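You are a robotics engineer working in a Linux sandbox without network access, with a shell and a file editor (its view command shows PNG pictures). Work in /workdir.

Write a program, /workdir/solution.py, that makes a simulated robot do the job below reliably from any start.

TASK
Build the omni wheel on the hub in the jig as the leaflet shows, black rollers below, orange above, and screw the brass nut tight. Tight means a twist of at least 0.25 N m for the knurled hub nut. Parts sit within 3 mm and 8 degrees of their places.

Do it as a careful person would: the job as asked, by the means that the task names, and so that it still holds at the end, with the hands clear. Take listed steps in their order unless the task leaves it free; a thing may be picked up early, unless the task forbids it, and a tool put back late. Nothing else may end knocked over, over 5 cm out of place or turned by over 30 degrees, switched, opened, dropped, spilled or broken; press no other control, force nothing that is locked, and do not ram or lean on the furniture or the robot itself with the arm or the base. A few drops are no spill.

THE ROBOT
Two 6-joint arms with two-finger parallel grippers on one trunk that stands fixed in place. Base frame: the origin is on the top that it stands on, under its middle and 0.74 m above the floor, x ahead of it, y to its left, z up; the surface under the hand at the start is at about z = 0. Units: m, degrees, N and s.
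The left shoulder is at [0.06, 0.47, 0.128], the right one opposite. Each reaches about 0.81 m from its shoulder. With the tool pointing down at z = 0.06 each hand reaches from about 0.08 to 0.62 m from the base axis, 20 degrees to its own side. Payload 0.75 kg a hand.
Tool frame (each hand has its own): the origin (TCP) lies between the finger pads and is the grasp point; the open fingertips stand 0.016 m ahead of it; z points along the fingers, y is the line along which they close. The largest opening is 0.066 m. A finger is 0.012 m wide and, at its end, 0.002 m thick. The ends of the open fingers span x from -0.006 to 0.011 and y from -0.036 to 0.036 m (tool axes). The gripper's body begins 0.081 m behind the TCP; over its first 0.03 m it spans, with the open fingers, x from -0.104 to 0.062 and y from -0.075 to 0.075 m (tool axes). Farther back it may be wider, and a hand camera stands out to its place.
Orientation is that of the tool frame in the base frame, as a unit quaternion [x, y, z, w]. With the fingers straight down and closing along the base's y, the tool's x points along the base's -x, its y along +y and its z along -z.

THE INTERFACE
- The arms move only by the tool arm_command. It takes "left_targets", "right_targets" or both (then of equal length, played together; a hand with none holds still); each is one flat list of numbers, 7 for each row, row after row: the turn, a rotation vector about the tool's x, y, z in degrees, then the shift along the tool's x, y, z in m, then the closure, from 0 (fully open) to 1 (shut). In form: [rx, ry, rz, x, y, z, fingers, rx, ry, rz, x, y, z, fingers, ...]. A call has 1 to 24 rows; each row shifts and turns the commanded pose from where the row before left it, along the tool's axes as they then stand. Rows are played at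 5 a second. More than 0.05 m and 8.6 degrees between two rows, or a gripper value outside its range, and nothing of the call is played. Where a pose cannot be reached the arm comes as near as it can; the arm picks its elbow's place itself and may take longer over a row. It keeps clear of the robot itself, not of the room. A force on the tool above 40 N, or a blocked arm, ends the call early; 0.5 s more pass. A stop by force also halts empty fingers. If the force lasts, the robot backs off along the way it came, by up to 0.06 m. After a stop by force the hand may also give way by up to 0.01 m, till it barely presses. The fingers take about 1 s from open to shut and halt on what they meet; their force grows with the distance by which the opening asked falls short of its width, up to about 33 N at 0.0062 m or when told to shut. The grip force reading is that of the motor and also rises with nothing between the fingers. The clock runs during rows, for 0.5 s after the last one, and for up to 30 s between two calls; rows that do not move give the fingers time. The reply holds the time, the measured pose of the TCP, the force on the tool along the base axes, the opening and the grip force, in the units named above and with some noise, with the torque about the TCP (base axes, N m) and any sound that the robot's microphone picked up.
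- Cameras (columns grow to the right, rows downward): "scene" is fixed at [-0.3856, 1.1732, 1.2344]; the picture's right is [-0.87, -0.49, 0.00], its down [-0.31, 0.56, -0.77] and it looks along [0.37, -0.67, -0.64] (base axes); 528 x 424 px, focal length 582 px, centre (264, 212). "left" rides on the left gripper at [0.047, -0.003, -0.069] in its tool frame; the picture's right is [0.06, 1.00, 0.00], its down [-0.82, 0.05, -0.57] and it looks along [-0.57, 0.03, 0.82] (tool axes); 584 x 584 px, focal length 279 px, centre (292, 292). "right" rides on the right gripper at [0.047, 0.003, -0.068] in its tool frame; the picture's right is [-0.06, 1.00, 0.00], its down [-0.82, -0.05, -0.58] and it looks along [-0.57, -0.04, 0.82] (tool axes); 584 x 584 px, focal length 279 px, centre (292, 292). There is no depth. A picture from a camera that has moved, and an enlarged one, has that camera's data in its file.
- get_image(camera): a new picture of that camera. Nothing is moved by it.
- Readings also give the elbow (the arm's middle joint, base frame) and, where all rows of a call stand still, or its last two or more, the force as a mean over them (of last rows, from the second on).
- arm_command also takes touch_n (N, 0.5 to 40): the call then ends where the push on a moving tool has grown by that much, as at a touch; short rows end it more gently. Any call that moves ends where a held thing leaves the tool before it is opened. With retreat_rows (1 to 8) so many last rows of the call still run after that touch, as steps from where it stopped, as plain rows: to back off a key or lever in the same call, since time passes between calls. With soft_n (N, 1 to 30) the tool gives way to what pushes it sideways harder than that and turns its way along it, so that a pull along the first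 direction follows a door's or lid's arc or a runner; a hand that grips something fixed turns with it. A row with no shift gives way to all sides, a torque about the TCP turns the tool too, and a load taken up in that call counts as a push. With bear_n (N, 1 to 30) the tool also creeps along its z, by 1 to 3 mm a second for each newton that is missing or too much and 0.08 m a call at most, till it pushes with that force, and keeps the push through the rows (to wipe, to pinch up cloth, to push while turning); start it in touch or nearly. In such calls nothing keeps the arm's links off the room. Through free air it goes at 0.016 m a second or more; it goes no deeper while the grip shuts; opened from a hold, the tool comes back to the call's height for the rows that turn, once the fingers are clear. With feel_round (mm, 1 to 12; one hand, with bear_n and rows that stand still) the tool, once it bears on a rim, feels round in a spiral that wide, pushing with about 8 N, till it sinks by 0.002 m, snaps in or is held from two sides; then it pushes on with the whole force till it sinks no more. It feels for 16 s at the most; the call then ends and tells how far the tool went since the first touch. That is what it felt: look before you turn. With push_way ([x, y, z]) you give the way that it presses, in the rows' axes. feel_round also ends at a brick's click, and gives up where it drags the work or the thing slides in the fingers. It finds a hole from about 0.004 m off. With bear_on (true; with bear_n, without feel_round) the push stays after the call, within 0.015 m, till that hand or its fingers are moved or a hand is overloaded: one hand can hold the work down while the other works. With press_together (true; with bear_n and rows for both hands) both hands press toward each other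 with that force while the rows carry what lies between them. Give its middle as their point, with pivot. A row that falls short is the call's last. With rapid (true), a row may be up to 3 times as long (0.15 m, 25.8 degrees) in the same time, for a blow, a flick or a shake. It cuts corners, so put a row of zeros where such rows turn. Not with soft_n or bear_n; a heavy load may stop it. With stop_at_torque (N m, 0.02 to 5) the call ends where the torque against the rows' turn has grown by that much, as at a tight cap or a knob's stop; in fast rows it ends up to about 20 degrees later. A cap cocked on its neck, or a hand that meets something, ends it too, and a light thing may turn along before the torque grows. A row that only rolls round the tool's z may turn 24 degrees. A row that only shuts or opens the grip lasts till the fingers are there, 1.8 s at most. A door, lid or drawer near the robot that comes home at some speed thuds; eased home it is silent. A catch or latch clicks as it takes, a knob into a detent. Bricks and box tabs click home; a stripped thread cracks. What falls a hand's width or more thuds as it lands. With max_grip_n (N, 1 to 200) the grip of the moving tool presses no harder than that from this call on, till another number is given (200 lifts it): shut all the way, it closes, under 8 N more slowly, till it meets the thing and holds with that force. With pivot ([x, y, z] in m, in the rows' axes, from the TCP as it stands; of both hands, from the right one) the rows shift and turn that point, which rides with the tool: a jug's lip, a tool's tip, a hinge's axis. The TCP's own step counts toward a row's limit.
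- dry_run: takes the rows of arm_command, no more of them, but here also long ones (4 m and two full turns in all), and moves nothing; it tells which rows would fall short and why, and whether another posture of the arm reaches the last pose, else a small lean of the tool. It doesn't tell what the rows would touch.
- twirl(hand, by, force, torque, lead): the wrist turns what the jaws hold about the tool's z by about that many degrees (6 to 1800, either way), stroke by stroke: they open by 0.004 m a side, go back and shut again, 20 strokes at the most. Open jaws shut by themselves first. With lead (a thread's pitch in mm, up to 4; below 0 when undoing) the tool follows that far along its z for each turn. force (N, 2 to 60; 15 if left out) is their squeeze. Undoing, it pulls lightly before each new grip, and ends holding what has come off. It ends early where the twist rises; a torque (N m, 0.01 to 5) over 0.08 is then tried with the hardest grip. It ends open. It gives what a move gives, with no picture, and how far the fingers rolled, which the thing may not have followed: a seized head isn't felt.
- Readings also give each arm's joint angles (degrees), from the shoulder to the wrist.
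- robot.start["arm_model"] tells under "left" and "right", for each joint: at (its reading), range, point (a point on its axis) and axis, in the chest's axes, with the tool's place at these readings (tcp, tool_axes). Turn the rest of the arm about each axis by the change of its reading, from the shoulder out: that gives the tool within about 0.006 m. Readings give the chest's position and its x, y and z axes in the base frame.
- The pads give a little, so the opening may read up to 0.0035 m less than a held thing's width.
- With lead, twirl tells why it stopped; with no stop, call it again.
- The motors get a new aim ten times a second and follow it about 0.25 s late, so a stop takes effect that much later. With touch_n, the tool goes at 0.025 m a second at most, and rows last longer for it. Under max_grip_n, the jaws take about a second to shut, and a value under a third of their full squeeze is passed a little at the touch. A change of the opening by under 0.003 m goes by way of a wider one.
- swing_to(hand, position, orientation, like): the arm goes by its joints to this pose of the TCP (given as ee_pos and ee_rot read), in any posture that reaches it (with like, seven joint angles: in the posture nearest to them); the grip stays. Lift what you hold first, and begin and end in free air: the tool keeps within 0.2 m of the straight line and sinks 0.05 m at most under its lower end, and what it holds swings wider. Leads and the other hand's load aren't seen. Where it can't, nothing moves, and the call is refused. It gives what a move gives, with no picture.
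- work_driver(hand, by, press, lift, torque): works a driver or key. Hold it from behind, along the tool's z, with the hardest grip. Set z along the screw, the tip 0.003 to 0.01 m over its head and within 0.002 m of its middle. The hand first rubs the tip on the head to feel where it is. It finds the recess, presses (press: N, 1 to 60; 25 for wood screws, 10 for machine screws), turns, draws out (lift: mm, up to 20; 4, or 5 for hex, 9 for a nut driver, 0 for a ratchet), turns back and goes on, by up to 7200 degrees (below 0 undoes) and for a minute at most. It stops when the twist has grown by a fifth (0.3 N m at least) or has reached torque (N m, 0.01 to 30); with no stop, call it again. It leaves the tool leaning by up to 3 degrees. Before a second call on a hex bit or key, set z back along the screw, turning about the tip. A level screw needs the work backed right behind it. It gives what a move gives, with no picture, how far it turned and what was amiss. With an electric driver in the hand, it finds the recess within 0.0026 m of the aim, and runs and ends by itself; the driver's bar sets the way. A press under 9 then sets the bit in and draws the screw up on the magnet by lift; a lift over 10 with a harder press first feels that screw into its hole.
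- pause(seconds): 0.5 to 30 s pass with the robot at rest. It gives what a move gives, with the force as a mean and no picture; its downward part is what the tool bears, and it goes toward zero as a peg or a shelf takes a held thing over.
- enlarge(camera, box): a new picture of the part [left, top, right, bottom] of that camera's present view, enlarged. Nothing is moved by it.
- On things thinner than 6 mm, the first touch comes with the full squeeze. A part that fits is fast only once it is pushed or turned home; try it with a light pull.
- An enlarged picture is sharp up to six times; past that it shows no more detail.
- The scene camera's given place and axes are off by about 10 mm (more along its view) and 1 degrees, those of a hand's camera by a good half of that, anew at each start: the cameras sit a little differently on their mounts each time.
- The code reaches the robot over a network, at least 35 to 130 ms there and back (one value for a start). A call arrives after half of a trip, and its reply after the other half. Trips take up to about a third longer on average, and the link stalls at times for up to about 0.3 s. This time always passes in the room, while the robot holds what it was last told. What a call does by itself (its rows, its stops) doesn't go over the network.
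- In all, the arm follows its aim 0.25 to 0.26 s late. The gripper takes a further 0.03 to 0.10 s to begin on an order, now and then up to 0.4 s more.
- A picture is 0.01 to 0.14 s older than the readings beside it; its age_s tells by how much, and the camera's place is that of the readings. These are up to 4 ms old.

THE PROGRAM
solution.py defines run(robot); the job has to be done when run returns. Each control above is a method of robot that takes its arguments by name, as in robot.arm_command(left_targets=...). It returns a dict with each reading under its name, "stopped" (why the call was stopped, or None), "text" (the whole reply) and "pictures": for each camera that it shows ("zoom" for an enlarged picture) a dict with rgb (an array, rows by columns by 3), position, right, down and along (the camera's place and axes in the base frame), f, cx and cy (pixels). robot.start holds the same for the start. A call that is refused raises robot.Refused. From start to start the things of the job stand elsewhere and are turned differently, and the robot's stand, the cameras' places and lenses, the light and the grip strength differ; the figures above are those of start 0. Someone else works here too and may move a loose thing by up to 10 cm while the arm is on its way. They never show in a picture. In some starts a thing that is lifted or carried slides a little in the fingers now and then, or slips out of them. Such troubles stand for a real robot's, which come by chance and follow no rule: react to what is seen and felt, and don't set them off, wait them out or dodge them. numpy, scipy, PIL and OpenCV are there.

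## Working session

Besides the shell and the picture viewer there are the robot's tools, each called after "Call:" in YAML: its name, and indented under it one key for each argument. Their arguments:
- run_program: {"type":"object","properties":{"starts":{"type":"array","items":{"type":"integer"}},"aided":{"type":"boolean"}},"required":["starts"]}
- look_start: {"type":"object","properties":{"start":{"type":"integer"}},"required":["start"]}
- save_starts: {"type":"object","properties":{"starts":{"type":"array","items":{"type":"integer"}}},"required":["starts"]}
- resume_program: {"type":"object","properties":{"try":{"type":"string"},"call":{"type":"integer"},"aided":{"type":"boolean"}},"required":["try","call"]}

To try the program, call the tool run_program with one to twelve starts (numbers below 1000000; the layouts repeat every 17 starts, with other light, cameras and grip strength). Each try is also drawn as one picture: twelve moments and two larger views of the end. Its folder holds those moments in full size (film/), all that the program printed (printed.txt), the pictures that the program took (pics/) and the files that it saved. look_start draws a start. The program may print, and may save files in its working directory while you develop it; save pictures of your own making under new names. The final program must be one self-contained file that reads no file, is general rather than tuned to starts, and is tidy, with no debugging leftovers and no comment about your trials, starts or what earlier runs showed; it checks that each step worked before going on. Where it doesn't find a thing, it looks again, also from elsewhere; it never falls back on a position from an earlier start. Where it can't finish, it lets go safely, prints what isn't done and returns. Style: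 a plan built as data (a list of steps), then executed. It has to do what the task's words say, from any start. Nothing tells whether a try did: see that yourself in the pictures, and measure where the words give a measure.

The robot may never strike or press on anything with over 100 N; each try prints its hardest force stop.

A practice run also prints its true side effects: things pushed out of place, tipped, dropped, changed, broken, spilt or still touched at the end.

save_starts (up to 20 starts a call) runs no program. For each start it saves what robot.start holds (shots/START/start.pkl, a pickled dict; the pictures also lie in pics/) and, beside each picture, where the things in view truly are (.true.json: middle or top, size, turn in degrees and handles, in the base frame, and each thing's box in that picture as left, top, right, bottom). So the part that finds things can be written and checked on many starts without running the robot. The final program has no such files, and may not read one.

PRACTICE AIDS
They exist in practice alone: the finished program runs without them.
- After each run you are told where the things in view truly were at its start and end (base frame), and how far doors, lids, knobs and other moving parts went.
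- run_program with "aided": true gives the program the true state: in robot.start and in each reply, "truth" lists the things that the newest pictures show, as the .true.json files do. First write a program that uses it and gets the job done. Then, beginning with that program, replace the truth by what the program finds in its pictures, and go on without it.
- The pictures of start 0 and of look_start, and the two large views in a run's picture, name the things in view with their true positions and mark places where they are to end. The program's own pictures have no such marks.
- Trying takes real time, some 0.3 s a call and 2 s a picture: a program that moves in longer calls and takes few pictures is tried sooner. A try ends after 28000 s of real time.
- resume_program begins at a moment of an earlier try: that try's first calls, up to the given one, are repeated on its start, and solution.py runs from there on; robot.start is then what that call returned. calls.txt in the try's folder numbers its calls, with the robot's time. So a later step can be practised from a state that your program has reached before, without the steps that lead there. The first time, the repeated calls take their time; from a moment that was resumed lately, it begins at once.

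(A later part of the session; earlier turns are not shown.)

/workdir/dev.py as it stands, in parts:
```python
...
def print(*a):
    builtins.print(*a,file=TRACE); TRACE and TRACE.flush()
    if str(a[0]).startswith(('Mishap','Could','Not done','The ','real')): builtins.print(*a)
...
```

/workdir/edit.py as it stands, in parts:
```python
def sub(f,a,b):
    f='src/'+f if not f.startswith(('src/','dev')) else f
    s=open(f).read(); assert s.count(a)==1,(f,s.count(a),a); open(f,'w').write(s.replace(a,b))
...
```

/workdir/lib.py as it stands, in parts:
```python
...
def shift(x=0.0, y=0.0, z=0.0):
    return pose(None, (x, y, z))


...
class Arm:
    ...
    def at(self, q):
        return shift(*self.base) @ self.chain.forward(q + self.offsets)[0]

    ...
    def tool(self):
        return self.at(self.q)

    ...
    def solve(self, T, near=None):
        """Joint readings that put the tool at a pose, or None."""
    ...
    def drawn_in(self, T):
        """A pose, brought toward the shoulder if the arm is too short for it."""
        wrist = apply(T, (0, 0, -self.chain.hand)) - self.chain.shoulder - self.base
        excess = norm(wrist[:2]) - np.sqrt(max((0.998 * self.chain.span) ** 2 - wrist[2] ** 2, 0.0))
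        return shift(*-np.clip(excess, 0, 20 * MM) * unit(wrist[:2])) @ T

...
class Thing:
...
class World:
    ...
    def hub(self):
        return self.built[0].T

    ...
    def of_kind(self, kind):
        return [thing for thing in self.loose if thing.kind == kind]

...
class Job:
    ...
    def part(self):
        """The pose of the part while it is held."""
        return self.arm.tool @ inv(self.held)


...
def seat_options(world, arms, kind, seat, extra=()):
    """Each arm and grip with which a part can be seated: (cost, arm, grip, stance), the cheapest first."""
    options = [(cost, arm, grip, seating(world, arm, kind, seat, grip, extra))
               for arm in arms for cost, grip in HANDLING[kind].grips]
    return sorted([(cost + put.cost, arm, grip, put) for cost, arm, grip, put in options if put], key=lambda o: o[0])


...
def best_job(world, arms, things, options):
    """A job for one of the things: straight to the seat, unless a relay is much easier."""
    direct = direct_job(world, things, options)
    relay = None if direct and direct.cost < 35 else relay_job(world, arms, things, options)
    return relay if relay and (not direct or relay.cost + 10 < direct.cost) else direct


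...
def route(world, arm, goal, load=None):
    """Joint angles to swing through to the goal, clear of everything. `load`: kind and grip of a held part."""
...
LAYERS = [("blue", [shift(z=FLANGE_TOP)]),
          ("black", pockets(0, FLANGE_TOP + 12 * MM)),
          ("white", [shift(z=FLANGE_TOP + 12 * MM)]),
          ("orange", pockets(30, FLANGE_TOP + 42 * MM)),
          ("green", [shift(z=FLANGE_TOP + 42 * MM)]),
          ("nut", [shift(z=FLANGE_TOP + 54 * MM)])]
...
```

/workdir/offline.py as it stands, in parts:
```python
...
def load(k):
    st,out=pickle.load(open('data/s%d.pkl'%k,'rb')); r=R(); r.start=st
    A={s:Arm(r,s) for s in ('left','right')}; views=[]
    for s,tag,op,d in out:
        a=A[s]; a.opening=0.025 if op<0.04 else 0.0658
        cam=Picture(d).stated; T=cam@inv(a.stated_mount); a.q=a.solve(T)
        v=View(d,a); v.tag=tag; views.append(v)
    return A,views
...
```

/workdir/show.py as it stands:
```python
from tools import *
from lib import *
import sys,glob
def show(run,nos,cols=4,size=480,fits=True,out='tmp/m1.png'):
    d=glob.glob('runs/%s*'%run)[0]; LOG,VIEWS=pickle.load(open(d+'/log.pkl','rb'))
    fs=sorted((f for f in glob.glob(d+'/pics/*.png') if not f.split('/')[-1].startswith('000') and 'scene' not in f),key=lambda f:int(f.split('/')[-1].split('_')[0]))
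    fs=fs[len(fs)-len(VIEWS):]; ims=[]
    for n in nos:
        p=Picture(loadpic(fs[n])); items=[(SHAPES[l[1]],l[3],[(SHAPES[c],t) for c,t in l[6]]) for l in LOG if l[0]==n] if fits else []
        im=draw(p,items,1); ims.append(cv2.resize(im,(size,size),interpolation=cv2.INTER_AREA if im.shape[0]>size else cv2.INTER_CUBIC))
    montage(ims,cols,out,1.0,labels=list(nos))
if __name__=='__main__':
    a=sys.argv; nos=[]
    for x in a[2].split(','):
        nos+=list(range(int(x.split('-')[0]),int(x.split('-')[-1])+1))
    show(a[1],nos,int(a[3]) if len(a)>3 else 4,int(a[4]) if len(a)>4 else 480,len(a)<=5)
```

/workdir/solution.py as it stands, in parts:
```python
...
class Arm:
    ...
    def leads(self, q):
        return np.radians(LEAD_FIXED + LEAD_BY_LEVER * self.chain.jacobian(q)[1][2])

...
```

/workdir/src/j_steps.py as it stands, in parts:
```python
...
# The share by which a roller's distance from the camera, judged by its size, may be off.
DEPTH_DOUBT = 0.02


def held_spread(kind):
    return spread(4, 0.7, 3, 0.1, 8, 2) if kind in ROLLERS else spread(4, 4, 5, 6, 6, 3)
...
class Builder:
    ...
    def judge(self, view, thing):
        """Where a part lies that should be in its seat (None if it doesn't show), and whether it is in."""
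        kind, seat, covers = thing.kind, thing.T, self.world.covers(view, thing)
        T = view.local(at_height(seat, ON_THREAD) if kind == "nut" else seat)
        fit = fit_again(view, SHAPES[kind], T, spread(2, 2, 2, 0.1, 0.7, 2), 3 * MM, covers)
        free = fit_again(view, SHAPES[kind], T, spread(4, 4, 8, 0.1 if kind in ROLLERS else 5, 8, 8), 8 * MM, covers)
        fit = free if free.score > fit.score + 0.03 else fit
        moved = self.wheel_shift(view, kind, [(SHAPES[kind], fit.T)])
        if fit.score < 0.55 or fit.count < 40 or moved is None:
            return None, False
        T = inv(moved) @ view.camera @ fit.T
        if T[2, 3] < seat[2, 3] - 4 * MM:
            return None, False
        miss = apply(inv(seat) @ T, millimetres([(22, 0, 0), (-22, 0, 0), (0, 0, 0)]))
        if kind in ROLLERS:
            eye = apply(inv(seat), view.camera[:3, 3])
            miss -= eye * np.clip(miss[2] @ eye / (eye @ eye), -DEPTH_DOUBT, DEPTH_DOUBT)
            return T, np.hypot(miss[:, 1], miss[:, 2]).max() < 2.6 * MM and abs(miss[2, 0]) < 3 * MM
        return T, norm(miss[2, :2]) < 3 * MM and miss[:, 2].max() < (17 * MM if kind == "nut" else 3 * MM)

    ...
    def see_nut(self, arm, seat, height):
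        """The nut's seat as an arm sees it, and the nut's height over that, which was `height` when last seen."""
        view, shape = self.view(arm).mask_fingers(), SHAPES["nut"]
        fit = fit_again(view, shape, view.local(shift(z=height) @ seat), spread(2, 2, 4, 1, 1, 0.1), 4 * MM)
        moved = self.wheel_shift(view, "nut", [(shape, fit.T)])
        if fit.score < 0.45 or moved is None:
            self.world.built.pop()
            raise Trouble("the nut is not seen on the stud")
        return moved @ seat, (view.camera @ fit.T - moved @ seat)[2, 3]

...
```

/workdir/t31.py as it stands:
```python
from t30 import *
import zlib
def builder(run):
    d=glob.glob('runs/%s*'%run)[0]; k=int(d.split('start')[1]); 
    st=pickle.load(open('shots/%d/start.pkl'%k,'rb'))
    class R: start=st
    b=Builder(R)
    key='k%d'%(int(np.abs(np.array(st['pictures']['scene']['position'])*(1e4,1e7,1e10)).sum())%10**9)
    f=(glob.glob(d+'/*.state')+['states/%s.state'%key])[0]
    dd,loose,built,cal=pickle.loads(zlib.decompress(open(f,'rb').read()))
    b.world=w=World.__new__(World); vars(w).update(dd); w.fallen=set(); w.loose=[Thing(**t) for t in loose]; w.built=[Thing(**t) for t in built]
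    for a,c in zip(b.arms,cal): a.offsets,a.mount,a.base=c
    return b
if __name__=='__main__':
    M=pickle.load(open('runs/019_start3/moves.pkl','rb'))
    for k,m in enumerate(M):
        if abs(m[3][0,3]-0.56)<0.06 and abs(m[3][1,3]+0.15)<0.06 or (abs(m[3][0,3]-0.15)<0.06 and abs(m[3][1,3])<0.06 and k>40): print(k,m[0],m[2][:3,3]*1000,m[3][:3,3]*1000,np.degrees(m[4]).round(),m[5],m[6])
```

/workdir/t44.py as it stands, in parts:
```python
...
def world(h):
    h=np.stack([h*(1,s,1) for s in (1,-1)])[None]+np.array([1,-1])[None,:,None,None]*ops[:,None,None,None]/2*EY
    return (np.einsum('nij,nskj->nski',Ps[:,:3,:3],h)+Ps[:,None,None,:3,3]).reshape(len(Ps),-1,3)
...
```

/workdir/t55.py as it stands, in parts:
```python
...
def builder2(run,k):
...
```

View /workdir/tmp/m1.png

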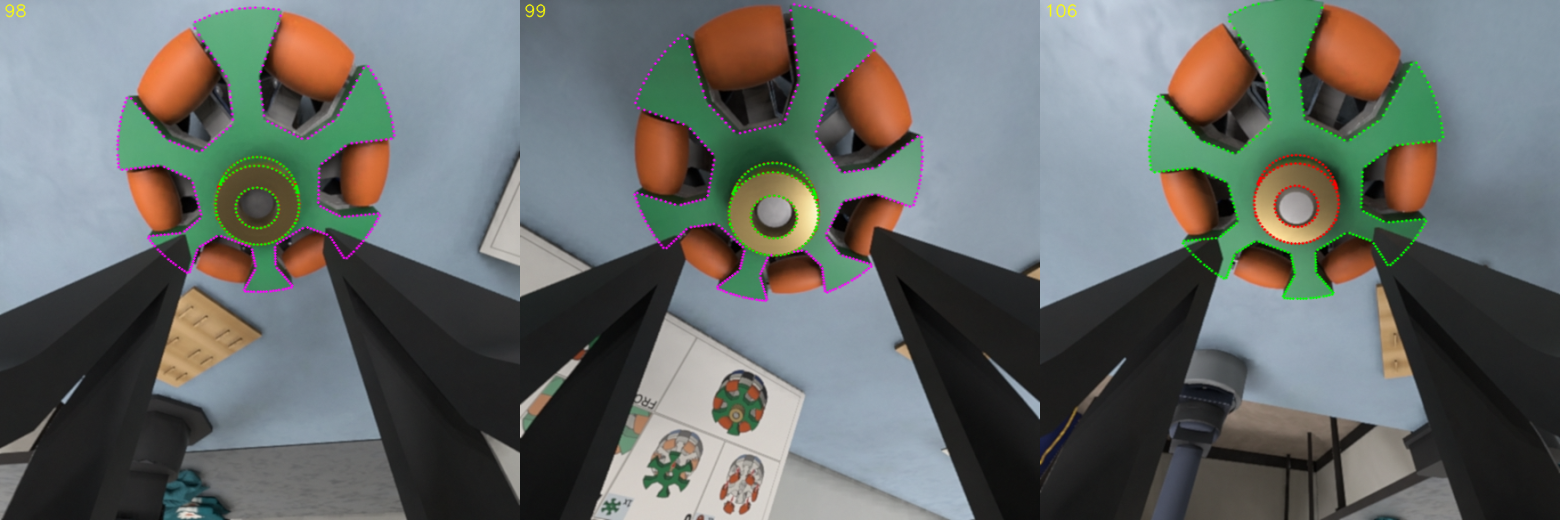

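```bash
cd /workdir; cp -r src tmp/src_039; python - <<'E'
from edit import *
sub('src/j_steps.py','''        if fit.score < 0.55 or fit.count < 40 or moved is None:
''','''        if fit.score < (NUT_SHOWS if kind == "nut" else PART_SHOWS) or fit.count < 40 or moved is None:
''')
sub('src/j_steps.py','''        if fit.score < 0.45 or moved is None:
            self.world.built.pop()''','''        if fit.score < NUT_SHOWS or moved is None:
            self.world.built.pop()''')
sub('src/j_steps.py','''DEPTH_DOUBT = 0.02
''','''DEPTH_DOUBT = 0.02
# The least scores of a part that is seen in its seat. Brass looks dull from some sides.
PART_SHOWS, NUT_SHOWS = 0.55, 0.45
''')
E
FRESH=1 ./mk.sh; cat src/a_base.py src/f_arm.py
```

```text
"""Build the omni wheel on the hub in the jig, and screw its nut tight.

Both hands look over the table. Edge models of the parts, fitted to those pictures, calibrate the arms and give a map.
Then the plan at the end of this file is carried out: each part is looked at before it is taken, lined up with its seat
by sight while it is held, and looked at again once it is let go.
"""
from dataclasses import dataclass, field, replace
from functools import lru_cache
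from heapq import heappop, heappush
from itertools import product

import cv2
import numpy as np
from scipy.optimize import least_squares
from scipy.spatial.transform import Rotation

MM = 0.001
EX, EY, EZ = np.eye(3)


# ---------------------------------------------------------------- geometry

def turn(axis, degrees):
    """Rotation matrix about a unit axis."""
    return cv2.Rodrigues(np.asarray(axis, float) * np.radians(degrees))[0]


def pose(rot=None, pos=(0, 0, 0)):
    out = np.eye(4)
    if rot is not None:
        out[:3, :3] = rot
    out[:3, 3] = pos
    return out


def shift(x=0.0, y=0.0, z=0.0):
    return pose(None, (x, y, z))


def spin(axis, degrees):
    return pose(turn(axis, degrees))


def inv(T):
    return pose(T[:3, :3].T, -T[:3, :3].T @ T[:3, 3])


def apply(T, points):
    return np.asarray(points) @ T[:3, :3].T + T[:3, 3]


def rotvec(rot):
    return cv2.Rodrigues(np.ascontiguousarray(rot[:3, :3]))[0][:, 0]


def twist(v):
    """Pose from a shift (m) and a rotation vector (rad)."""
    return pose(cv2.Rodrigues(np.array(v[3:], float))[0], v[:3])


def untwist(T):
    return np.concatenate([T[:3, 3], rotvec(T)])


def norm(v):
    return float(np.linalg.norm(v))


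def unit(v):
    return v / (np.linalg.norm(v, axis=-1, keepdims=True) + 1e-12)


def angle_of(rot):
    return float(np.degrees(norm(rotvec(rot))))


def heading(v):
    return float(np.degrees(np.arctan2(v[1], v[0])))


def wrap(degrees, period=360.0):
    return (degrees + period / 2) % period - period / 2


def spread(*sigmas):
    """Standard deviations of a pose, from three in mm and three in degrees."""
    return np.concatenate([np.array(sigmas[:3]) * MM, np.radians(sigmas[3:])])


class Trouble(Exception):
    """A step did not work as planned."""


class Stopped(Trouble):
    """The robot ended a move early."""


FULL_OPENING = 66 * MM
DOWN = np.diag([-1.0, 1.0, -1.0])

# Degrees by which a joint's aim has to lead the joint while it turns forward (first row) or backward:
# a fixed part, and a part for each metre of lever that the hand's weight has about the joint.
LEAD_FIXED = np.array([[0.17, 0.26, -0.18, 0.15, 0.3, 0.25], [-0.17, 0.25, -0.85, -0.15, -0.25, -0.25]])
LEAD_BY_LEVER = np.array([[0, 1.1, 0, 0, 3.3, 0], [0, 4.4, 0, 0, 2.0, 0]])


class Arm:
    """One arm. Poses are true poses of the tool: the readings, corrected by the calibration."""

    def __init__(self, robot, side):
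        start = robot.start
        self.robot, self.side = robot, side
        self.sign = 1 if side == "left" else -1
        self.chain = Chain(start["arm_model"][side], pose(np.array(start["chest axes"]).T, start["chest position"]))
        self.offsets, self.base = np.zeros(6), np.zeros(3)
        self.take(start)
        self.lens = Picture(start["pictures"][side])
        self.stated_mount = inv(self.read) @ self.lens.stated
        self.mount = self.stated_mount.copy()
        self.clockwise = np.sign(self.chain.axes[5] @ self.chain.tool[:3, 2])
        self.closure = 0.0
        self.aim = self.q.copy()
        self.parked = self.solve(self.outward(5 * self.sign, 0.22, 0.24))

    def take(self, reply):
        """Keep the readings of a reply."""
        side = self.side
        self.read = pose(Rotation.from_quat(reply[side + "_ee_rot"]).as_matrix(), reply[side + "_ee_pos"])
        listed = np.radians(np.array(reply[side + "_joint angles"])[self.chain.used])
        solved = self.chain.inverse(self.read, listed)
        self.q = listed if solved is None else solved
        self.opening, self.torque = float(reply[side + "_opening"]), np.array(reply[side + "_torque"])
        self.reply = reply

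    def at(self, q):
        return shift(*self.base) @ self.chain.forward(q + self.offsets)[0]

    @property
    def tool(self):
        return self.at(self.q)

    def facing(self, point):
        """Heading from the shoulder to a point."""
        return heading(np.asarray(point)[:2] - self.chain.shoulder[:2])

    def distance(self, point):
        return norm(np.asarray(point)[:2] - self.chain.shoulder[:2])

    def outward(self, azimuth, radius, z, lean=0.0, roll=0.0):
        """A pose given about the shoulder, with the fingers leaning outward."""
        around = turn(EZ, azimuth)
        place = around @ [radius, 0, z] + self.chain.shoulder * (1, 1, 0)
        return pose(around @ turn(EY, -lean) @ turn(EZ, roll) @ DOWN, place)

    def solve(self, T, near=None):
        """Joint readings that put the tool at a pose, or None."""
        if near is None:
            azimuth = self.facing(T[:3, 3])
            roll = heading(-T[:3, 0]) - azimuth
            near = np.radians([-self.sign * azimuth, 10, 80, 0, 80, self.sign * wrap(roll)])
        q = self.chain.inverse(shift(*-self.base) @ T, near + self.offsets)
        return None if q is None else q - self.offsets

    def drawn_in(self, T):
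        """A pose, brought toward the shoulder if the arm is too short for it."""
        wrist = apply(T, (0, 0, -self.chain.hand)) - self.chain.shoulder - self.base
        excess = norm(wrist[:2]) - np.sqrt(max((0.998 * self.chain.span) ** 2 - wrist[2] ** 2, 0.0))
        return shift(*-np.clip(excess, 0, 20 * MM) * unit(wrist[:2])) @ T

    def leads(self, q):
        return np.radians(LEAD_FIXED + LEAD_BY_LEVER * self.chain.jacobian(q)[1][2])

    def resting(self, q):
        """The aim under which the joints stay at `q` with their friction unloaded."""
        return q + self.leads(q).mean(0)

    def swing(self, q):
        """Go to joint angles through free air; afterwards the commanded pose is known exactly."""
        forward, backward = self.leads(q)
        share = np.clip(0.5 + np.degrees(q - self.q), 0, 1)
        aim = q + share * forward + (1 - share) * backward
        T = self.chain.forward(aim)[0]
        like = np.zeros(7)
        like[self.chain.used] = np.degrees(aim)
        try:
            self.take(self.robot.swing_to(hand=self.side, position=T[:3, 3].tolist(), like=like.tolist(),
                                          orientation=Rotation.from_matrix(T[:3, :3]).as_quat().tolist()))
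            self.aim = aim
            self.check_stop()
        except self.robot.Refused:
            self.play([aim])
        if np.abs(self.q - q).max() > np.radians(5):
            raise Trouble("the %s arm did not get to its pose" % self.side)

    def check_stop(self):
        if self.reply["stopped"]:
            self.aim = self.q.copy()
            raise Stopped("the %s arm was stopped: %s" % (self.side, self.reply["stopped"]))

    def play(self, aims, **options):
        """Send joint aims as rows."""
        path = [self.aim]
        for aim in aims:
            speeds = [self.chain.jacobian(q)[1] @ (aim - path[-1]) for q in np.linspace(path[-1], aim, 3)]
            count = int(max(max(norm(v[:3]) / 0.04, np.degrees(norm(v[3:])) / 7) for v in speeds)) + 1
            path += list(np.linspace(path[-1], aim, count + 1)[1:])
        poses = [self.chain.forward(q)[0] for q in path]
        steps = np.array([untwist(inv(a) @ b) for a, b in zip(poses, poses[1:])])
        rows = np.column_stack([np.degrees(steps[:, 3:]), steps[:, :3], np.full(len(steps), self.closure)])
        for part in np.array_split(np.arange(len(rows)), (len(rows) + 23) // 24):
            try:
                self.take(self.robot.arm_command(**{self.side + "_targets": rows[part].ravel().tolist()}, **options))
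            except self.robot.Refused as refusal:
                raise Trouble("a move of the %s arm was refused: %s" % (self.side, refusal))
            self.aim = path[part[-1] + 1]
            self.check_stop()

    def follow(self, path):
        """Run along joint angles, each aim set ahead by the joint's friction, and come to rest at the end."""
        mark, way, aims = self.q.copy(), np.zeros(6), []
        for q, ahead in zip(path, path[1:] + path[-1:]):
            moving = np.abs(ahead - mark) > np.radians(0.04)
            way = np.where(moving, np.sign(ahead - mark), way)
            mark = np.where(moving, q, mark)
            forward, backward = self.leads(q)
            aims.append(mark + (forward + backward) / 2 + way * (forward - backward) / 2)
        self.play(aims + aims[-1:] + [aims[-1] - 0.75 * way * (forward - backward) / 2])

    def move(self, *poses, step=6 * MM):
        """Go through poses along straight lines."""
        path, q, start = [], self.q, self.tool
        for T in map(self.drawn_in, poses):
            whole = untwist(inv(start) @ T)
            count = int(max(norm(whole[:3]) / step, np.degrees(norm(whole[3:])) / 4)) + 1
            for part in np.arange(1, count + 1) / count:
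                q = self.solve(start @ twist(part * whole), q)
                if self.chain.slack(q) < 1:
                    raise Trouble("the %s arm cannot reach the pose" % self.side)
                path.append(q)
            start = T
        self.follow(path)

    def roll(self, degrees, sink=0.0, **options):
        """Turn the hand about its fingers, clockwise as the wrist sees it, while it sinks."""
        change = self.solve(shift(z=-sink) @ self.tool, self.q) - self.q
        change[5] = self.clockwise * np.radians(degrees)
        self.play([self.aim + change], **options)

    def back_off(self, distance):
        """Draw the fingers back, and make the commanded pose known again."""
        if distance:
            self.move(self.tool @ shift(z=-distance), step=10 * MM)
        self.swing(self.q)

    def grip(self, opening):
        closure = float(np.clip(1 - opening / FULL_OPENING, 0, 1))
        if abs(closure - self.closure) > 0.01:
            self.closure = closure
            self.play([self.aim] * 2)
```

Call:
run_program:
  starts: [52,53,54,56]

```text
start 52: the program ran to its end; ended at 919 s after 435 calls; force stops 0; side effects: none; picture: runs/040_start52/film.png
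truly, at the start (base frame, m): slotted plate middle [0.233, 0.203, 0.006], turned -47.0 degrees; middle plate middle [0.166, -0.135, 0.015], turned 172.0 degrees; cover plate middle [0.373, -0.11, 0.006], turned -76.0 degrees; wheel roller middle [0.419, 0.233, 0.013], turned -106.0 degrees; wheel roller middle [0.261, 0.43, 0.021], turned -11.0 degrees; wheel roller middle [0.431, 0.466, 0.013], turned -136.0 degrees; wheel roller middle [0.39, 0.084, 0.013], turned -19.0 degrees; wheel roller middle [0.122, 0.339, 0.013], turned 165.0 degrees; wheel roller middle [0.209, 0.523, 0.013], turned 14.0 degrees; wheel roller middle [0.127, 0.022, 0.013], turned 74.0 degrees; wheel roller middle [0.032, -0.204, 0.013], turned -51.0 degrees; wheel roller middle [0.203, 0.043, 0.013], turned 65.0 degrees; wheel roller middle [0.243, -0.469, 0.013], turned 94.0 degrees; wheel roller middle [0.411, -0.385, 0.013], turned -15.0 degrees; wheel roller middle [0.442, -0.264, 0.013], turned 179.0 degrees; knurled hub nut middle [0.426, 0.383, 0.007], turned -100.0 degrees
truly, at the end (base frame, m): slotted plate middle [0.28, 0.04, 0.041], turned -152.0 degrees; middle plate middle [0.28, 0.04, 0.062], turned 89.0 degrees; cover plate middle [0.28, 0.04, 0.083], turned -152.0 degrees; wheel roller middle [0.224, 0.011, 0.044], turned -61.0 degrees; wheel roller middle [0.281, 0.103, 0.044], turned -2.0 degrees; wheel roller middle [0.226, 0.073, 0.044], turned 59.0 degrees; wheel roller middle [0.277, -0.023, 0.044], turned -2.0 degrees; wheel roller middle [0.334, 0.071, 0.044], turned 118.0 degrees; wheel roller middle [0.333, 0.007, 0.044], turned -122.0 degrees; wheel roller middle [0.247, -0.013, 0.074], turned 149.0 degrees; wheel roller middle [0.343, 0.039, 0.074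], turned -91.0 degrees; wheel roller middle [0.251, 0.095, 0.074], turned 29.0 degrees; wheel roller middle [0.313, 0.094, 0.074], turned 149.0 degrees; wheel roller middle [0.218, 0.042, 0.074], turned 89.0 degrees; wheel roller middle [0.31, -0.015, 0.074], turned -151.0 degrees; knurled hub nut middle [0.28, 0.04, 0.096], turned -80.0 degrees
Mishap: the green part is not where it was
The nut is down and took a twist of 0.57 N m.
The wheel is built and the nut is tight.
real 1159 s

start 53: the program ran to its end; ended at 870 s after 424 calls; force stops 0; side effects: none; picture: runs/040_start53/film.png
truly, at the start (base frame, m): slotted plate middle [0.221, 0.144, 0.006], turned -94.0 degrees; middle plate middle [0.172, -0.141, 0.015], turned 77.0 degrees; cover plate middle [0.396, -0.245, 0.006], turned -78.0 degrees; wheel roller middle [0.438, 0.349, 0.021], turned -110.0 degrees; wheel roller middle [0.186, -0.009, 0.013], turned -62.0 degrees; wheel roller middle [0.5, 0.12, 0.013], turned 86.0 degrees; wheel roller middle [0.465, 0.034, 0.013], turned 127.0 degrees; wheel roller middle [0.2, 0.313, 0.013], turned -134.0 degrees; wheel roller middle [0.401, 0.102, 0.013], turned -151.0 degrees; wheel roller middle [0.5, -0.488, 0.013], turned -38.0 degrees; wheel roller middle [0.263, -0.331, 0.013], turned 176.0 degrees; wheel roller middle [0.174, -0.289, 0.013], turned 34.0 degrees; wheel roller middle [0.587, -0.285, 0.013], turned 19.0 degrees; wheel roller middle [0.473, -0.074, 0.013], turned -179.0 degrees; knurled hub nut middle [0.431, 0.176, 0.007], turned -60.0 degrees; hex hub middle [0.33, -0.06, 0.057], turned -90.0 degrees
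truly, at the end (base frame, m): slotted plate middle [0.33, -0.06, 0.041], turned 29.0 degrees; middle plate middle [0.33, -0.06, 0.062], turned -30.0 degrees; cover plate middle [0.33, -0.06, 0.083], turned -151.0 degrees; wheel roller middle [0.385, -0.029, 0.044], turned 119.0 degrees; wheel roller middle [0.331, 0.003, 0.044], turned -1.0 degrees; wheel roller middle [0.384, -0.092, 0.044], turned 59.0 degrees; wheel roller middle [0.275, -0.09, 0.044], turned 119.0 degrees; wheel roller middle [0.33, -0.122, 0.044], turned 179.0 degrees; wheel roller middle [0.276, -0.028, 0.044], turned 59.0 degrees; wheel roller middle [0.267, -0.06, 0.074], turned 90.0 degrees; wheel roller middle [0.299, -0.114, 0.074], turned 150.0 degrees; wheel roller middle [0.298, -0.005, 0.074], turned 30.0 degrees; wheel roller middle [0.362, -0.005, 0.074], turned -30.0 degrees; wheel roller middle [0.393, -0.06, 0.074], turned 90.0 degrees; wheel roller middle [0.361, -0.114, 0.074], turned 30.0 degrees; knurled hub nut middle [0.33, -0.06, 0.096], turned 10.0 degrees
The nut is down and took a twist of 0.56 N m.
The wheel is built and the nut is tight.
real 1104 s

start 54: the program ran to its end; ended at 835 s after 416 calls; force stops 0; side effects: none; picture: runs/040_start54/film.png
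truly, at the start (base frame, m): slotted plate middle [0.179, 0.275, 0.006], turned -16.0 degrees; middle plate middle [0.137, 0.026, 0.015], turned 0.0 degrees; cover plate middle [0.581, -0.131, 0.006], turned -104.0 degrees; wheel roller middle [0.349, 0.312, 0.013], turned 113.0 degrees; wheel roller middle [0.461, 0.317, 0.013], turned -31.0 degrees; wheel roller middle [0.411, 0.582, 0.013], turned 30.0 degrees; wheel roller middle [0.472, 0.245, 0.013], turned -59.0 degrees; wheel roller middle [0.383, 0.171, 0.013], turned 61.0 degrees; wheel roller middle [0.478, 0.437, 0.013], turned 117.0 degrees; wheel roller middle [0.06, -0.272, 0.013], turned 40.0 degrees; wheel roller middle [0.329, -0.4, 0.013], turned 84.0 degrees; wheel roller middle [0.305, -0.046, 0.013], turned 91.0 degrees; wheel roller middle [0.446, -0.365, 0.013], turned -84.0 degrees; wheel roller middle [0.132, -0.277, 0.013], turned -39.0 degrees; wheel roller middle [0.425, -0.013, 0.013], turned -69.0 degrees; knurled hub nut middle [0.47, 0.516, 0.007], turned -81.0 degrees
truly, at the end (base frame, m): slotted plate middle [0.33, 0.09, 0.041], turned -32.0 degrees; middle plate middle [0.33, 0.09, 0.062], turned 26.0 degrees; cover plate middle [0.33, 0.09, 0.083], turned -32.0 degrees; wheel roller middle [0.277, 0.123, 0.044], turned 58.0 degrees; wheel roller middle [0.328, 0.027, 0.044], turned 178.0 degrees; wheel roller middle [0.332, 0.152, 0.044], turned -2.0 degrees; wheel roller middle [0.383, 0.057, 0.044], turned 58.0 degrees; wheel roller middle [0.385, 0.119, 0.044], turned -62.0 degrees; wheel roller middle [0.274, 0.061, 0.044], turned -62.0 degrees; wheel roller middle [0.295, 0.037, 0.074], turned 146.0 degrees; wheel roller middle [0.358, 0.034, 0.074], turned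 27.0 degrees; wheel roller middle [0.302, 0.146, 0.074], turned 26.0 degrees; wheel roller middle [0.365, 0.142, 0.074], turned -33.0 degrees; wheel roller middle [0.393, 0.087, 0.074], turned 86.0 degrees; wheel roller middle [0.267, 0.094, 0.074], turned -94.0 degrees; knurled hub nut middle [0.33, 0.09, 0.096], turned -16.0 degrees
Mishap: the nut part is not where it was
The nut is down and took a twist of 0.51 N m.
The wheel is built and the nut is tight.
real 1081 s

start 56: the program ran to its end; ended at 910 s after 447 calls; force stops 1, the hardest at 40 N; side effects: none; picture: runs/040_start56/film.png
truly, at the start (base frame, m): slotted plate middle [0.213, 0.189, 0.006], turned -171.0 degrees; middle plate middle [0.177, -0.058, 0.015], turned 120.0 degrees; cover plate middle [0.455, -0.145, 0.006], turned -78.0 degrees; wheel roller middle [0.286, 0.546, 0.013], turned 35.0 degrees; wheel roller middle [0.524, 0.457, 0.013], turned -103.0 degrees; wheel roller middle [0.331, 0.315, 0.021], turned -17.0 degrees; wheel roller middle [0.067, 0.336, 0.013], turned 132.0 degrees; wheel roller middle [0.405, 0.23, 0.013], turned 180.0 degrees; wheel roller middle [0.385, 0.147, 0.013], turned 158.0 degrees; wheel roller middle [0.393, -0.336, 0.013], turned 112.0 degrees; wheel roller middle [0.549, -0.302, 0.013], turned -178.0 degrees; wheel roller middle [0.237, -0.385, 0.013], turned 156.0 degrees; wheel roller middle [0.201, -0.255, 0.021], turned 114.0 degrees; wheel roller middle [0.423, -0.026, 0.013], turned 15.0 degrees; wheel roller middle [0.298, -0.416, 0.013], turned -91.0 degrees; knurled hub nut middle [0.484, 0.049, 0.007], turned -158.0 degrees
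truly, at the end (base frame, m): slotted plate middle [0.33, 0.04, 0.041], turned -153.0 degrees; middle plate middle [0.33, 0.04, 0.062], turned -34.0 degrees; cover plate middle [0.33, 0.04, 0.083], turned -152.0 degrees; wheel roller middle [0.333, 0.103, 0.044], turned -3.0 degrees; wheel roller middle [0.383, 0.005, 0.044], turned 57.0 degrees; wheel roller middle [0.327, -0.023, 0.044], turned -3.0 degrees; wheel roller middle [0.386, 0.069, 0.044], turned -63.0 degrees; wheel roller middle [0.274, 0.012, 0.044], turned 117.0 degrees; wheel roller middle [0.277, 0.074, 0.044], turned 57.0 degrees; wheel roller middle [0.393, 0.037, 0.074], turned 87.0 degrees; wheel roller middle [0.302, 0.096, 0.074], turned -153.0 degrees; wheel roller middle [0.296, -0.013, 0.074], turned -33.0 degrees; wheel roller middle [0.267, 0.043, 0.074], turned 87.0 degrees; wheel roller middle [0.365, 0.092, 0.074], turned -33.0 degrees; wheel roller middle [0.359, -0.016, 0.074], turned -153.0 degrees; knurled hub nut middle [0.33, 0.04, 0.096], turned -176.0 degrees
Mishap: the left arm was stopped: stopped (left hand): the force on the tool passed its limit at 40 N (the readings are from after the stop); the commanded pose is now the measured one
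The nut is down and took a twist of 0.52 N m.
The wheel is built and the nut is tight.
real 1148 s
```

```bash
cd /workdir; d=runs/040_start56; grep -B8 -A14 'Mishap' $d/trace.txt | cut -c1-200; n=$(grep 'HEARD' $d/trace.txt | head -1); echo $n; head -3 $d/calls.txt | cut -c1-200; grep -n -i "stop" $d/calls.txt | cut -c1-200 | head; sed -n 80,100p dev.py
```

```text
   judge v58 black [-0.3 -0.4 -0.3 -0.1 -0.2  0.3] 0.76 0.77 0.83 OK
   judge v58 black [ 0.9  0.4  0.5  0.  -0.1  0.5] 0.77 0.78 0.82 OK
   judge v58 black [ 0.2  0.4 -0.1 -0.1 -0.2  0.3] 0.92 0.92 0.82 OK
   judge v58 black [ 1.1 -0.1  0.3 -0.1 -0.   0.4] 0.89 0.91 0.82 OK
   judge v58 black [ 0.9  0.1  0.   0.  -0.2  0.1] 0.81 0.83 0.83 OK
   judge v58 black [0.4 0.5 0.5 0.1 0.1 0.2] 0.84 0.83 0.83 OK
SEAT white left cost 5 from [177.4 -59.4   0.9] lean 8/8 v59 call 178 t398
  HEARD call 185 [('stops so far', '1, the hardest at 40 N'), ('stopped (left hand)', 'the force on the tool passed its limit at 40 N (the readings are from after the stop); the commanded pose is now 
Mishap: the left arm was stopped: stopped (left hand): the force on the tool passed its limit at 40 N (the readings are from after the stop); the commanded pose is now the measured one
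  HEARD call 186 [('stops so far', '1, the hardest at 40 N')]
  HEARD call 188 [('stops so far', '1, the hardest at 40 N')]
  HEARD call 189 [('stops so far', '1, the hardest at 40 N')]
  HEARD call 190 [('stops so far', '1, the hardest at 40 N')]
SEAT white right cost 9 from [176.9 -59.5  -1. ] lean 8/8 v61 call 190 t419
  HEARD call 191 [('stops so far', '1, the hardest at 40 N')]
  HEARD call 192 [('stops so far', '1, the hardest at 40 N')]
  HEARD call 193 [('stops so far', '1, the hardest at 40 N')]
  HEARD call 194 [('stops so far', '1, the hardest at 40 N')]
  HEARD call 196 [('stops so far', '1, the hardest at 40 N')]
  HEARD call 197 [('stops so far', '1, the hardest at 40 N')]
  HEARD call 198 [('stops so far', '1, the hardest at 40 N')]
  HEARD call 199 [('stops so far', '1, the hardest at 40 N')]
  HEARD call 200 [('stops so far', '1, the hardest at 40 N')]
HEARD call 185 [('stops so far', '1, the hardest at 40 N'), ('stopped (left hand)', 'the force on the tool passed its limit at 40 N (the readings are from after the stop); the commanded pose is now the measured one')]
1 1.6 s swing_to
2 4.2 s swing_to
3 5.7 s arm_command
    def __getattr__(s,n):
        f=getattr(s.r,n)
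        def g(**k):
            CALLS[0]+=1
            try: r=f(**k)
            except s.Refused as e: print('  REFUSED',n,e,k.get('like')); raise
            extra=[x for x in r if x not in KNOWN and not x.startswith(('left_','right_','chest')) and 'times;' not in x and 'joints allow' not in x]
            if extra: print('  HEARD call',CALLS[0],[(x,r[x]) for x in extra])
            return r
        return g
def dump(): pickle.dump((LOG,VIEWS),open('log.pkl','wb')); pickle.dump(MOVES,open('moves.pkl','wb'))
_run=run
def run(robot):
    try: _run(Counting(robot))
    finally: dump(); print('real %.0f s'%(time.time()-T0))
```

```bash
cd /workdir; d=runs/040_start56; sed -n 176,192p $d/calls.txt | cut -c1-160; ls $d $d/film | head -40 | xargs; export OMP_NUM_THREADS=1 OPENBLAS_NUM_THREADS=1; python show.py 040_start56 59,60,61 3 520; cat t55.py | head -40; python - <<'E'
import pickle,numpy as np
np.set_printoptions(precision=3,suppress=True,linewidth=200)
M=pickle.load(open('runs/040_start56/moves.pkl','rb'))
for m in M:
    if abs(m[2][0,3]-0.177)<0.08 and abs(m[2][1,3]+0.059)<0.08: print(m[0],m[1][:3,3],m[2][:3,3],m[3][:3,3],np.degrees(m[4]),m[5],m[6])
E
```

```text
176 336.6 s swing_to
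177 338.1 s arm_command
178 338.2 s enlarge
179 349.1 s swing_to
180 350.5 s arm_command
181 350.6 s get_image
182 354.8 s arm_command
183 356.2 s arm_command
184 358.3 s arm_command
185 360.0 s swing_to
186 361.2 s swing_to
187 361.3 s get_image
188 364.1 s arm_command
189 365.8 s arm_command
190 367.8 s arm_command
191 369.7 s swing_to
192 372.1 s swing_to
runs/040_start56: calls.txt film film.png k622549990.state log.pkl moves.pkl pics printed.txt solution.py trace.txt runs/040_start56/film: 00_0s.png 01_24s.png 02_75s.png 03_132s.png 04_168s.png 05_209s.png 06_293s.png 07_368s.png 08_460s.png 09_573s.png 10_793s.png 11_910s.png
from t31 import *
import zlib
def builder2(run,k):
    d=glob.glob('runs/%s*'%run)[0]
    st=pickle.load(open('shots/%d/start.pkl'%k,'rb'))
    class R: start=st
    b=Builder(R)
    dd,loose,built,cal=pickle.loads(zlib.decompress(open(glob.glob(d+'/*.state')[0],'rb').read()))
    b.world=w=World.__new__(World); vars(w).update(dd); w.fallen=set(); w.loose=[Thing(**t) for t in loose]; w.built=[Thing(**t) for t in built]
    for a,c in zip(b.arms,cal): a.offsets,a.mount,a.base=c
    return b
if __name__=='__main__':
    b=builder2('035_start34',0); w=b.world; w.loose=[]
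    for k,seats in LAYERS[:2]: w.built+=[Thing(k,w.hub@s) for s in seats]
    seat=w.hub@LAYERS[2][1][0]
    th=Thing('white',seat@shift(z=.007)@spin(EZ,-.9)); w.loose=[th]
    opts=seat_options(w,b.arms,'white',seat); print(len(opts))
    print([taking(w,a,th,g) and round(taking(w,a,th,g).cost) for a in b.arms for c,g in HANDLING['white'].grips])
    w.loose=[]; print([(o[1].side,round(o[0])) for o in seat_options(w,b.arms,'white',seat)])
left [ 0.231 -0.059  0.081] [ 0.225 -0.059  0.03 ] [ 0.224 -0.06   0.03 ] [70.678 49.725 50.04   5.727 82.9   69.331] 0.5909090909090909 0.027
left [ 0.224 -0.06   0.03 ] [ 0.224 -0.06   0.075] [ 0.224 -0.059  0.069] [70.704 48.872 44.161  5.5   90.131 70.173] 1.0 0.0145
left [ 0.226 -0.058  0.073] [ 0.224 -0.06   0.029] [ 0.224 -0.06   0.03 ] [70.812 49.496 50.451  5.408 82.592 69.374] 1.0 0.0145
left [ 0.224 -0.06   0.03 ] [ 0.231 -0.06   0.079] [ 0.232 -0.059  0.079] [70.028 49.197 41.656  5.334 92.053 70.037] 0.5909090909090909 0.0265
right [ 0.232 -0.057  0.079] [ 0.223 -0.059  0.033] [ 0.224 -0.058  0.033] [65.556 27.077 90.233  6.905 65.739 66.054] 0.5909090909090909 0.027
right [ 0.224 -0.058  0.033] [ 0.224 -0.058  0.078] [ 0.224 -0.058  0.075] [65.591 24.111 86.397  6.256 72.938 67.539] 1.0 0.0149
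right [0.131 0.007 0.055] [0.132 0.007 0.022] [0.132 0.007 0.026] [82.089 27.647 90.893 -1.622 52.475  5.548] 1.0 0.0243
right [0.132 0.007 0.026] [ 0.131 -0.     0.075] [ 0.132 -0.     0.076] [82.056 22.163 89.366 -1.686 59.322  5.535] 0.4636363636363636 0.0352
left [0.131 0.002 0.072] [0.134 0.001 0.021] [0.134 0.002 0.021] [ 81.724  30.84   86.219  -2.187  62.706 -17.551] 0.43333333333333335 0.0377
left [0.134 0.001 0.021] [0.134 0.001 0.066] [0.134 0.002 0.065] [ 81.68   27.377  83.036  -2.04   69.193 -17.553] 1.0 0.0243
```

View /workdir/tmp/m1.png

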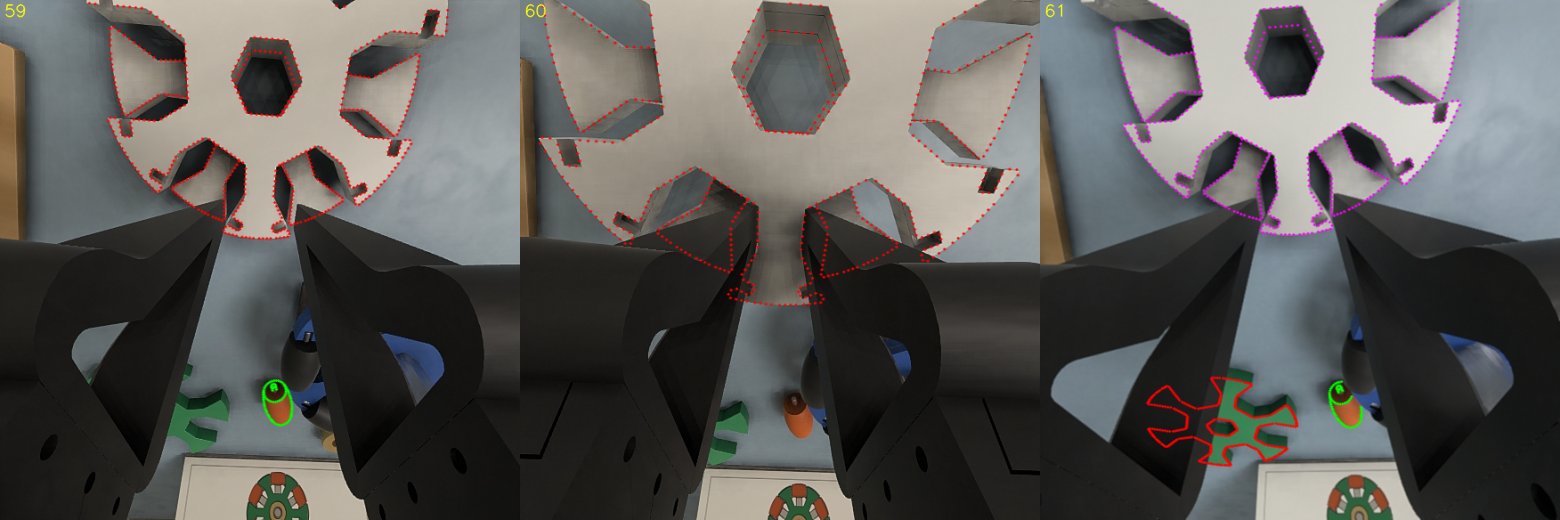

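```bash
cd /workdir; export OMP_NUM_THREADS=1 OPENBLAS_NUM_THREADS=1; ls shots | xargs; cat > t60.py <<'E'
from t55 import *
np.set_printoptions(precision=3,suppress=True,linewidth=200)
b=builder2('040_start56',5); w=b.world
M=pickle.load(open('runs/040_start56/moves.pkl','rb'))
m=[m for m in M if m[0]=='left' and abs(m[2][0,3]-0.224)<0.01 and abs(m[2][1,3]+0.059)<0.01]
arm=b.arms[0]; arm.q=m[1][4]; arm.opening=0.0145
print('tool',arm.tool[:3,3],m[1][3][:3,3],'after stop+swing',np.degrees(arm.solve(m[2][1])))
white=w.of_kind('white')[0]; w.loose=[t for t in w.loose if t.kind not in('blue','black')]
for k,seats in LAYERS[:2]: w.built+=[Thing(k,w.hub@s) for s in seats]
seat=w.hub@LAYERS[2][1][0]
opts=seat_options(w,b.arms,'white',seat)
job=best_job(w,b.arms,[white],[o for o in opts if o[1] is arm]); print(job.cost,job.arm.side)
w.loose.remove(white)
goal=arm.solve(arm.drawn_in(shift(*job.put.rise)@job.put.part@job.grip))
print('from',np.degrees(arm.q),arm.tool[:3,3])
for q in route(w,arm,goal,('white',job.grip)): print(np.degrees(q),arm.at(q)[:3,3])
E
python t60.py; cat src/e_kin.py
```

```text
0 1 10 11 12 13 14 15 16 2 3 4 5 6 7 8 9
tool [ 0.224 -0.059  0.068] [ 0.224 -0.059  0.069] after stop+swing [70.535 48.485 44.069  5.316 90.429 70.383]
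4.540856287963358 left
from [70.704 48.872 44.161  5.5   90.131 70.173] [ 0.224 -0.059  0.068]
[ 70.497  37.459  35.821   6.291 107.703  73.225] [ 0.211 -0.02   0.22 ]
[50.352 33.897 53.686  5.883 93.543 80.422] [0.37  0.062 0.16 ]


# ---------------------------------------------------------------- the arms

class Chain:
    """Kinematics of one arm, from the model that the robot gives."""

    def __init__(self, model, chest):
        self.used = [k for k, (low, high) in enumerate(model["range"]) if high > low]
        self.zero = np.radians(np.array(model["at"])[self.used])
        self.limits = np.radians(np.array(model["range"])[self.used])
        self.points = apply(chest, np.array(model["point"])[self.used])
        self.axes = unit(np.array(model["axis"])[self.used]) @ chest[:3, :3].T
        tool = Rotation.from_matrix(np.array(model["tool_axes"]).T).as_matrix()
        self.tool = chest @ pose(tool, model["tcp"])
        self.shoulder, elbow, wrist = self.points[[1, 2, 4]]
        self.span, self.hand = norm(elbow - self.shoulder) + norm(wrist - elbow), norm(self.tool[:3, 3] - wrist)

    def forward(self, q):
        """Tool pose, and each joint's point and axis."""
        rot, pos = np.eye(3), np.zeros(3)
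        points, axes = np.empty((6, 3)), np.empty((6, 3))
        for k in range(6):
            points[k], axes[k] = rot @ self.points[k] + pos, rot @ self.axes[k]
            rot = rot @ cv2.Rodrigues(self.axes[k] * (q[k] - self.zero[k]))[0]
            pos = points[k] - rot @ self.points[k]
        return pose(rot, pos) @ self.tool, points, axes

    def jacobian(self, q):
        T, points, axes = self.forward(q)
        return T, np.vstack([np.cross(axes, T[:3, 3] - points).T, axes.T])

    def inverse(self, target, q):
        """Joint angles near `q` that give the pose, or None. Joint limits are not applied."""
        q = np.array(q, float)
        for _ in range(40):
            T, jac = self.jacobian(q)
            miss = np.concatenate([target[:3, 3] - T[:3, 3], cv2.Rodrigues(target[:3, :3] @ T[:3, :3].T)[0][:, 0]])
            if norm(miss) < 1e-6:
                return q
            step = np.linalg.solve(jac.T @ jac + 1e-6 * np.eye(6), jac.T @ miss)
            q += step * min(1.0, 0.5 / np.abs(step).max())
            q[2] = max(q[2], 0.02)
        return None

    def slack(self, q):
        """Degrees from the nearest joint limit."""
        if q is None:
            return -90.0
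        return float(np.degrees(np.minimum(q - self.limits[:, 0], self.limits[:, 1] - q).min()))
```

```bash
cd /workdir; export OMP_NUM_THREADS=1 OPENBLAS_NUM_THREADS=1; cat >> t60.py <<'E'
def order(q0,q):
    forward,backward=arm.leads(q); share=np.clip(0.5+np.degrees(q-q0),0,1); aim=q+share*forward+(1-share)*backward
    T=arm.chain.forward(aim)[0]; like=np.zeros(7); like[arm.chain.used]=np.degrees(aim)
    return dict(hand='left',position=T[:3,3].tolist(),like=like.tolist(),orientation=Rotation.from_matrix(T[:3,:3]).as_quat().tolist())
r=route(w,arm,goal,('white',job.grip))
open('solution.py','w').write('''
UP=%r
DOWN=%r
def say(n,r): print(n,r['time_s'],r['stopped'] and r['stopped'][:70],r['left_ee_pos'],r['left_contact_force'],r['left_joint angles'])
def run(robot):
    say('start',robot.start)
    for k in range(5):
        say('up',robot.swing_to(**UP)); say('pause',robot.pause(seconds=0.5))
        if k==0: robot.get_image(camera='scene')
        say('down',robot.swing_to(**DOWN))
'''%(order(arm.q,r[0]),order(r[0],arm.q)))
E
python t60.py | tail -1; cat solution.py | cut -c1-250 | head -3
```

```text
[50.352 33.897 53.686  5.883 93.543 80.422] [0.37  0.062 0.16 ]

UP={'hand': 'left', 'position': [0.21097544497336101, -0.01809279789304491, 0.23968679087963546], 'like': [70.42665746136217, 35.450353582805185, 0.0, 34.97142404219407, 6.441070965044839, 108.01272579280133, 73.47491016985586], 'orientation': [-0.00
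DOWN={'hand': 'left', 'position': [0.2254812748437549, -0.06093175571372195, 0.07010573617864752], 'like': [70.77429636440247, 48.523101741046986, 0.0, 43.98134897909165, 5.350248039203881, 89.90320975401873, 69.92252634889759], 'orientation': [0.005
```

Call:
resume_program:
  try: "040_start56"
  call: 184

```text
start 56: the program ran to its end; ended at 374 s after 16 calls; force stops 4, the hardest at 40 N; side effects: omni middle is still touched; omni middle does not stay where it was left; picture: runs/041_start56/film.png
truly, at the start (base frame, m): slotted plate middle [0.213, 0.189, 0.006], turned -171.0 degrees; middle plate middle [0.177, -0.058, 0.015], turned 120.0 degrees; cover plate middle [0.455, -0.145, 0.006], turned -78.0 degrees; wheel roller middle [0.286, 0.546, 0.013], turned 35.0 degrees; wheel roller middle [0.524, 0.457, 0.013], turned -103.0 degrees; wheel roller middle [0.331, 0.315, 0.021], turned -17.0 degrees; wheel roller middle [0.067, 0.336, 0.013], turned 132.0 degrees; wheel roller middle [0.405, 0.23, 0.013], turned 180.0 degrees; wheel roller middle [0.385, 0.147, 0.013], turned 158.0 degrees; wheel roller middle [0.393, -0.336, 0.013], turned 112.0 degrees; wheel roller middle [0.549, -0.302, 0.013], turned -178.0 degrees; wheel roller middle [0.237, -0.385, 0.013], turned 156.0 degrees; wheel roller middle [0.201, -0.255, 0.021], turned 114.0 degrees; wheel roller middle [0.423, -0.026, 0.013], turned 15.0 degrees; wheel roller middle [0.298, -0.416, 0.013], turned -91.0 degrees; knurled hub nut middle [0.484, 0.049, 0.007], turned -158.0 degrees
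truly, at the end (base frame, m): slotted plate middle [0.33, 0.04, 0.041], turned -152.0 degrees; middle plate middle [0.179, -0.057, 0.05], turned 120.0 degrees; cover plate middle [0.455, -0.145, 0.006], turned -78.0 degrees; wheel roller middle [0.383, 0.006, 0.044], turned 58.0 degrees; wheel roller middle [0.328, -0.023, 0.044], turned -2.0 degrees; wheel roller middle [0.275, 0.01, 0.044], turned 118.0 degrees; wheel roller middle [0.277, 0.072, 0.044], turned 58.0 degrees; wheel roller middle [0.393, -0.336, 0.013], turned 112.0 degrees; wheel roller middle [0.549, -0.302, 0.013], turned -178.0 degrees; wheel roller middle [0.237, -0.385, 0.013], turned 156.0 degrees; wheel roller middle [0.201, -0.255, 0.021], turned 114.0 degrees; wheel roller middle [0.423, -0.026, 0.013], turned 15.0 degrees; wheel roller middle [0.298, -0.416, 0.013], turned -91.0 degrees; knurled hub nut middle [0.484, 0.049, 0.007], turned -158.0 degrees; hex hub middle [0.33, 0.04, 0.057], turned -90.0 degrees; roller board middle [0.243, -0.263, 0.006], turned -109.0 degrees
start 356.7 None [0.2253, -0.0593, 0.0648] [0.1, -1.1, -7.8] [70.7, 49.1, 0.0, 44.0, 5.5, 90.1, 70.3]
up 357.9 None [0.2124, -0.0207, 0.2165] [-0.6, 1.2, -8.9] [70.5, 37.5, 0.0, 35.9, 6.2, 107.6, 73.1]
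pause 359.0 None [0.2124, -0.0205, 0.2173] [0.8, -4.5, -6.4] [70.5, 37.5, 0.0, 35.8, 6.2, 107.8, 73.1]
down 360.3 None [0.2263, -0.0585, 0.0634] [-0.1, -0.3, 2.0] [70.6, 49.1, 0.0, 44.2, 5.2, 90.1, 70.3]
up 361.5 stopped (left hand): the force on the tool passed its limit at 40 N (t [0.2206, -0.0415, 0.0984] [5.1, -13.3, 0.5] [70.5, 48.0, 0.0, 39.8, 5.6, 99.8, 72.4]
pause 362.6 None [0.2208, -0.0424, 0.0982] [2.5, -6.0, 2.0] [70.5, 48.0, 0.0, 39.9, 5.6, 99.5, 72.4]
down 363.6 None [0.2262, -0.0585, 0.0632] [0.4, -1.8, 1.7] [70.7, 49.2, 0.0, 44.2, 5.2, 90.1, 70.1]
up 364.8 stopped (left hand): the force on the tool passed its limit at 40 N (t [0.2207, -0.0424, 0.0972] [2.9, -8.9, 1.2] [70.5, 48.1, 0.0, 40.0, 5.5, 99.4, 72.2]
pause 366.0 None [0.2205, -0.0432, 0.0963] [2.7, -6.0, 2.4] [70.6, 48.1, 0.0, 40.1, 5.5, 99.2, 72.2]
down 366.9 None [0.2262, -0.0584, 0.063] [1.4, -2.3, 2.7] [70.6, 49.3, 0.0, 43.9, 5.3, 90.3, 70.3]
up 368.2 stopped (left hand): the force on the tool passed its limit at 40 N (t [0.2201, -0.0419, 0.098] [-4.3, 11.6, -2.0] [70.6, 48.2, 0.0, 39.6, 5.7, 100.0, 72.4]
pause 369.3 None [0.2201, -0.042, 0.0975] [-4.6, 13.2, -2.1] [70.6, 48.3, 0.0, 39.6, 5.7, 100.0, 72.4]
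down 370.3 None [0.2267, -0.0584, 0.0634] [0.8, -1.9, 1.9] [70.6, 49.5, 0.0, 43.6, 5.2, 90.6, 70.0]
up 371.5 stopped (left hand): the force on the tool passed its limit at 40 N (t [0.2206, -0.0417, 0.0994] [3.4, -8.2, 0.6] [70.5, 48.0, 0.0, 39.7, 5.7, 99.9, 72.2]
pause 372.6 None [0.2209, -0.0421, 0.0969] [3.4, -8.6, 1.8] [70.5, 48.0, 0.0, 40.1, 5.5, 99.4, 72.2]
down 373.7 None [0.2263, -0.0582, 0.0623] [1.3, -3.0, 1.7] [70.6, 49.2, 0.0, 44.3, 5.3, 90.0, 69.9]
```

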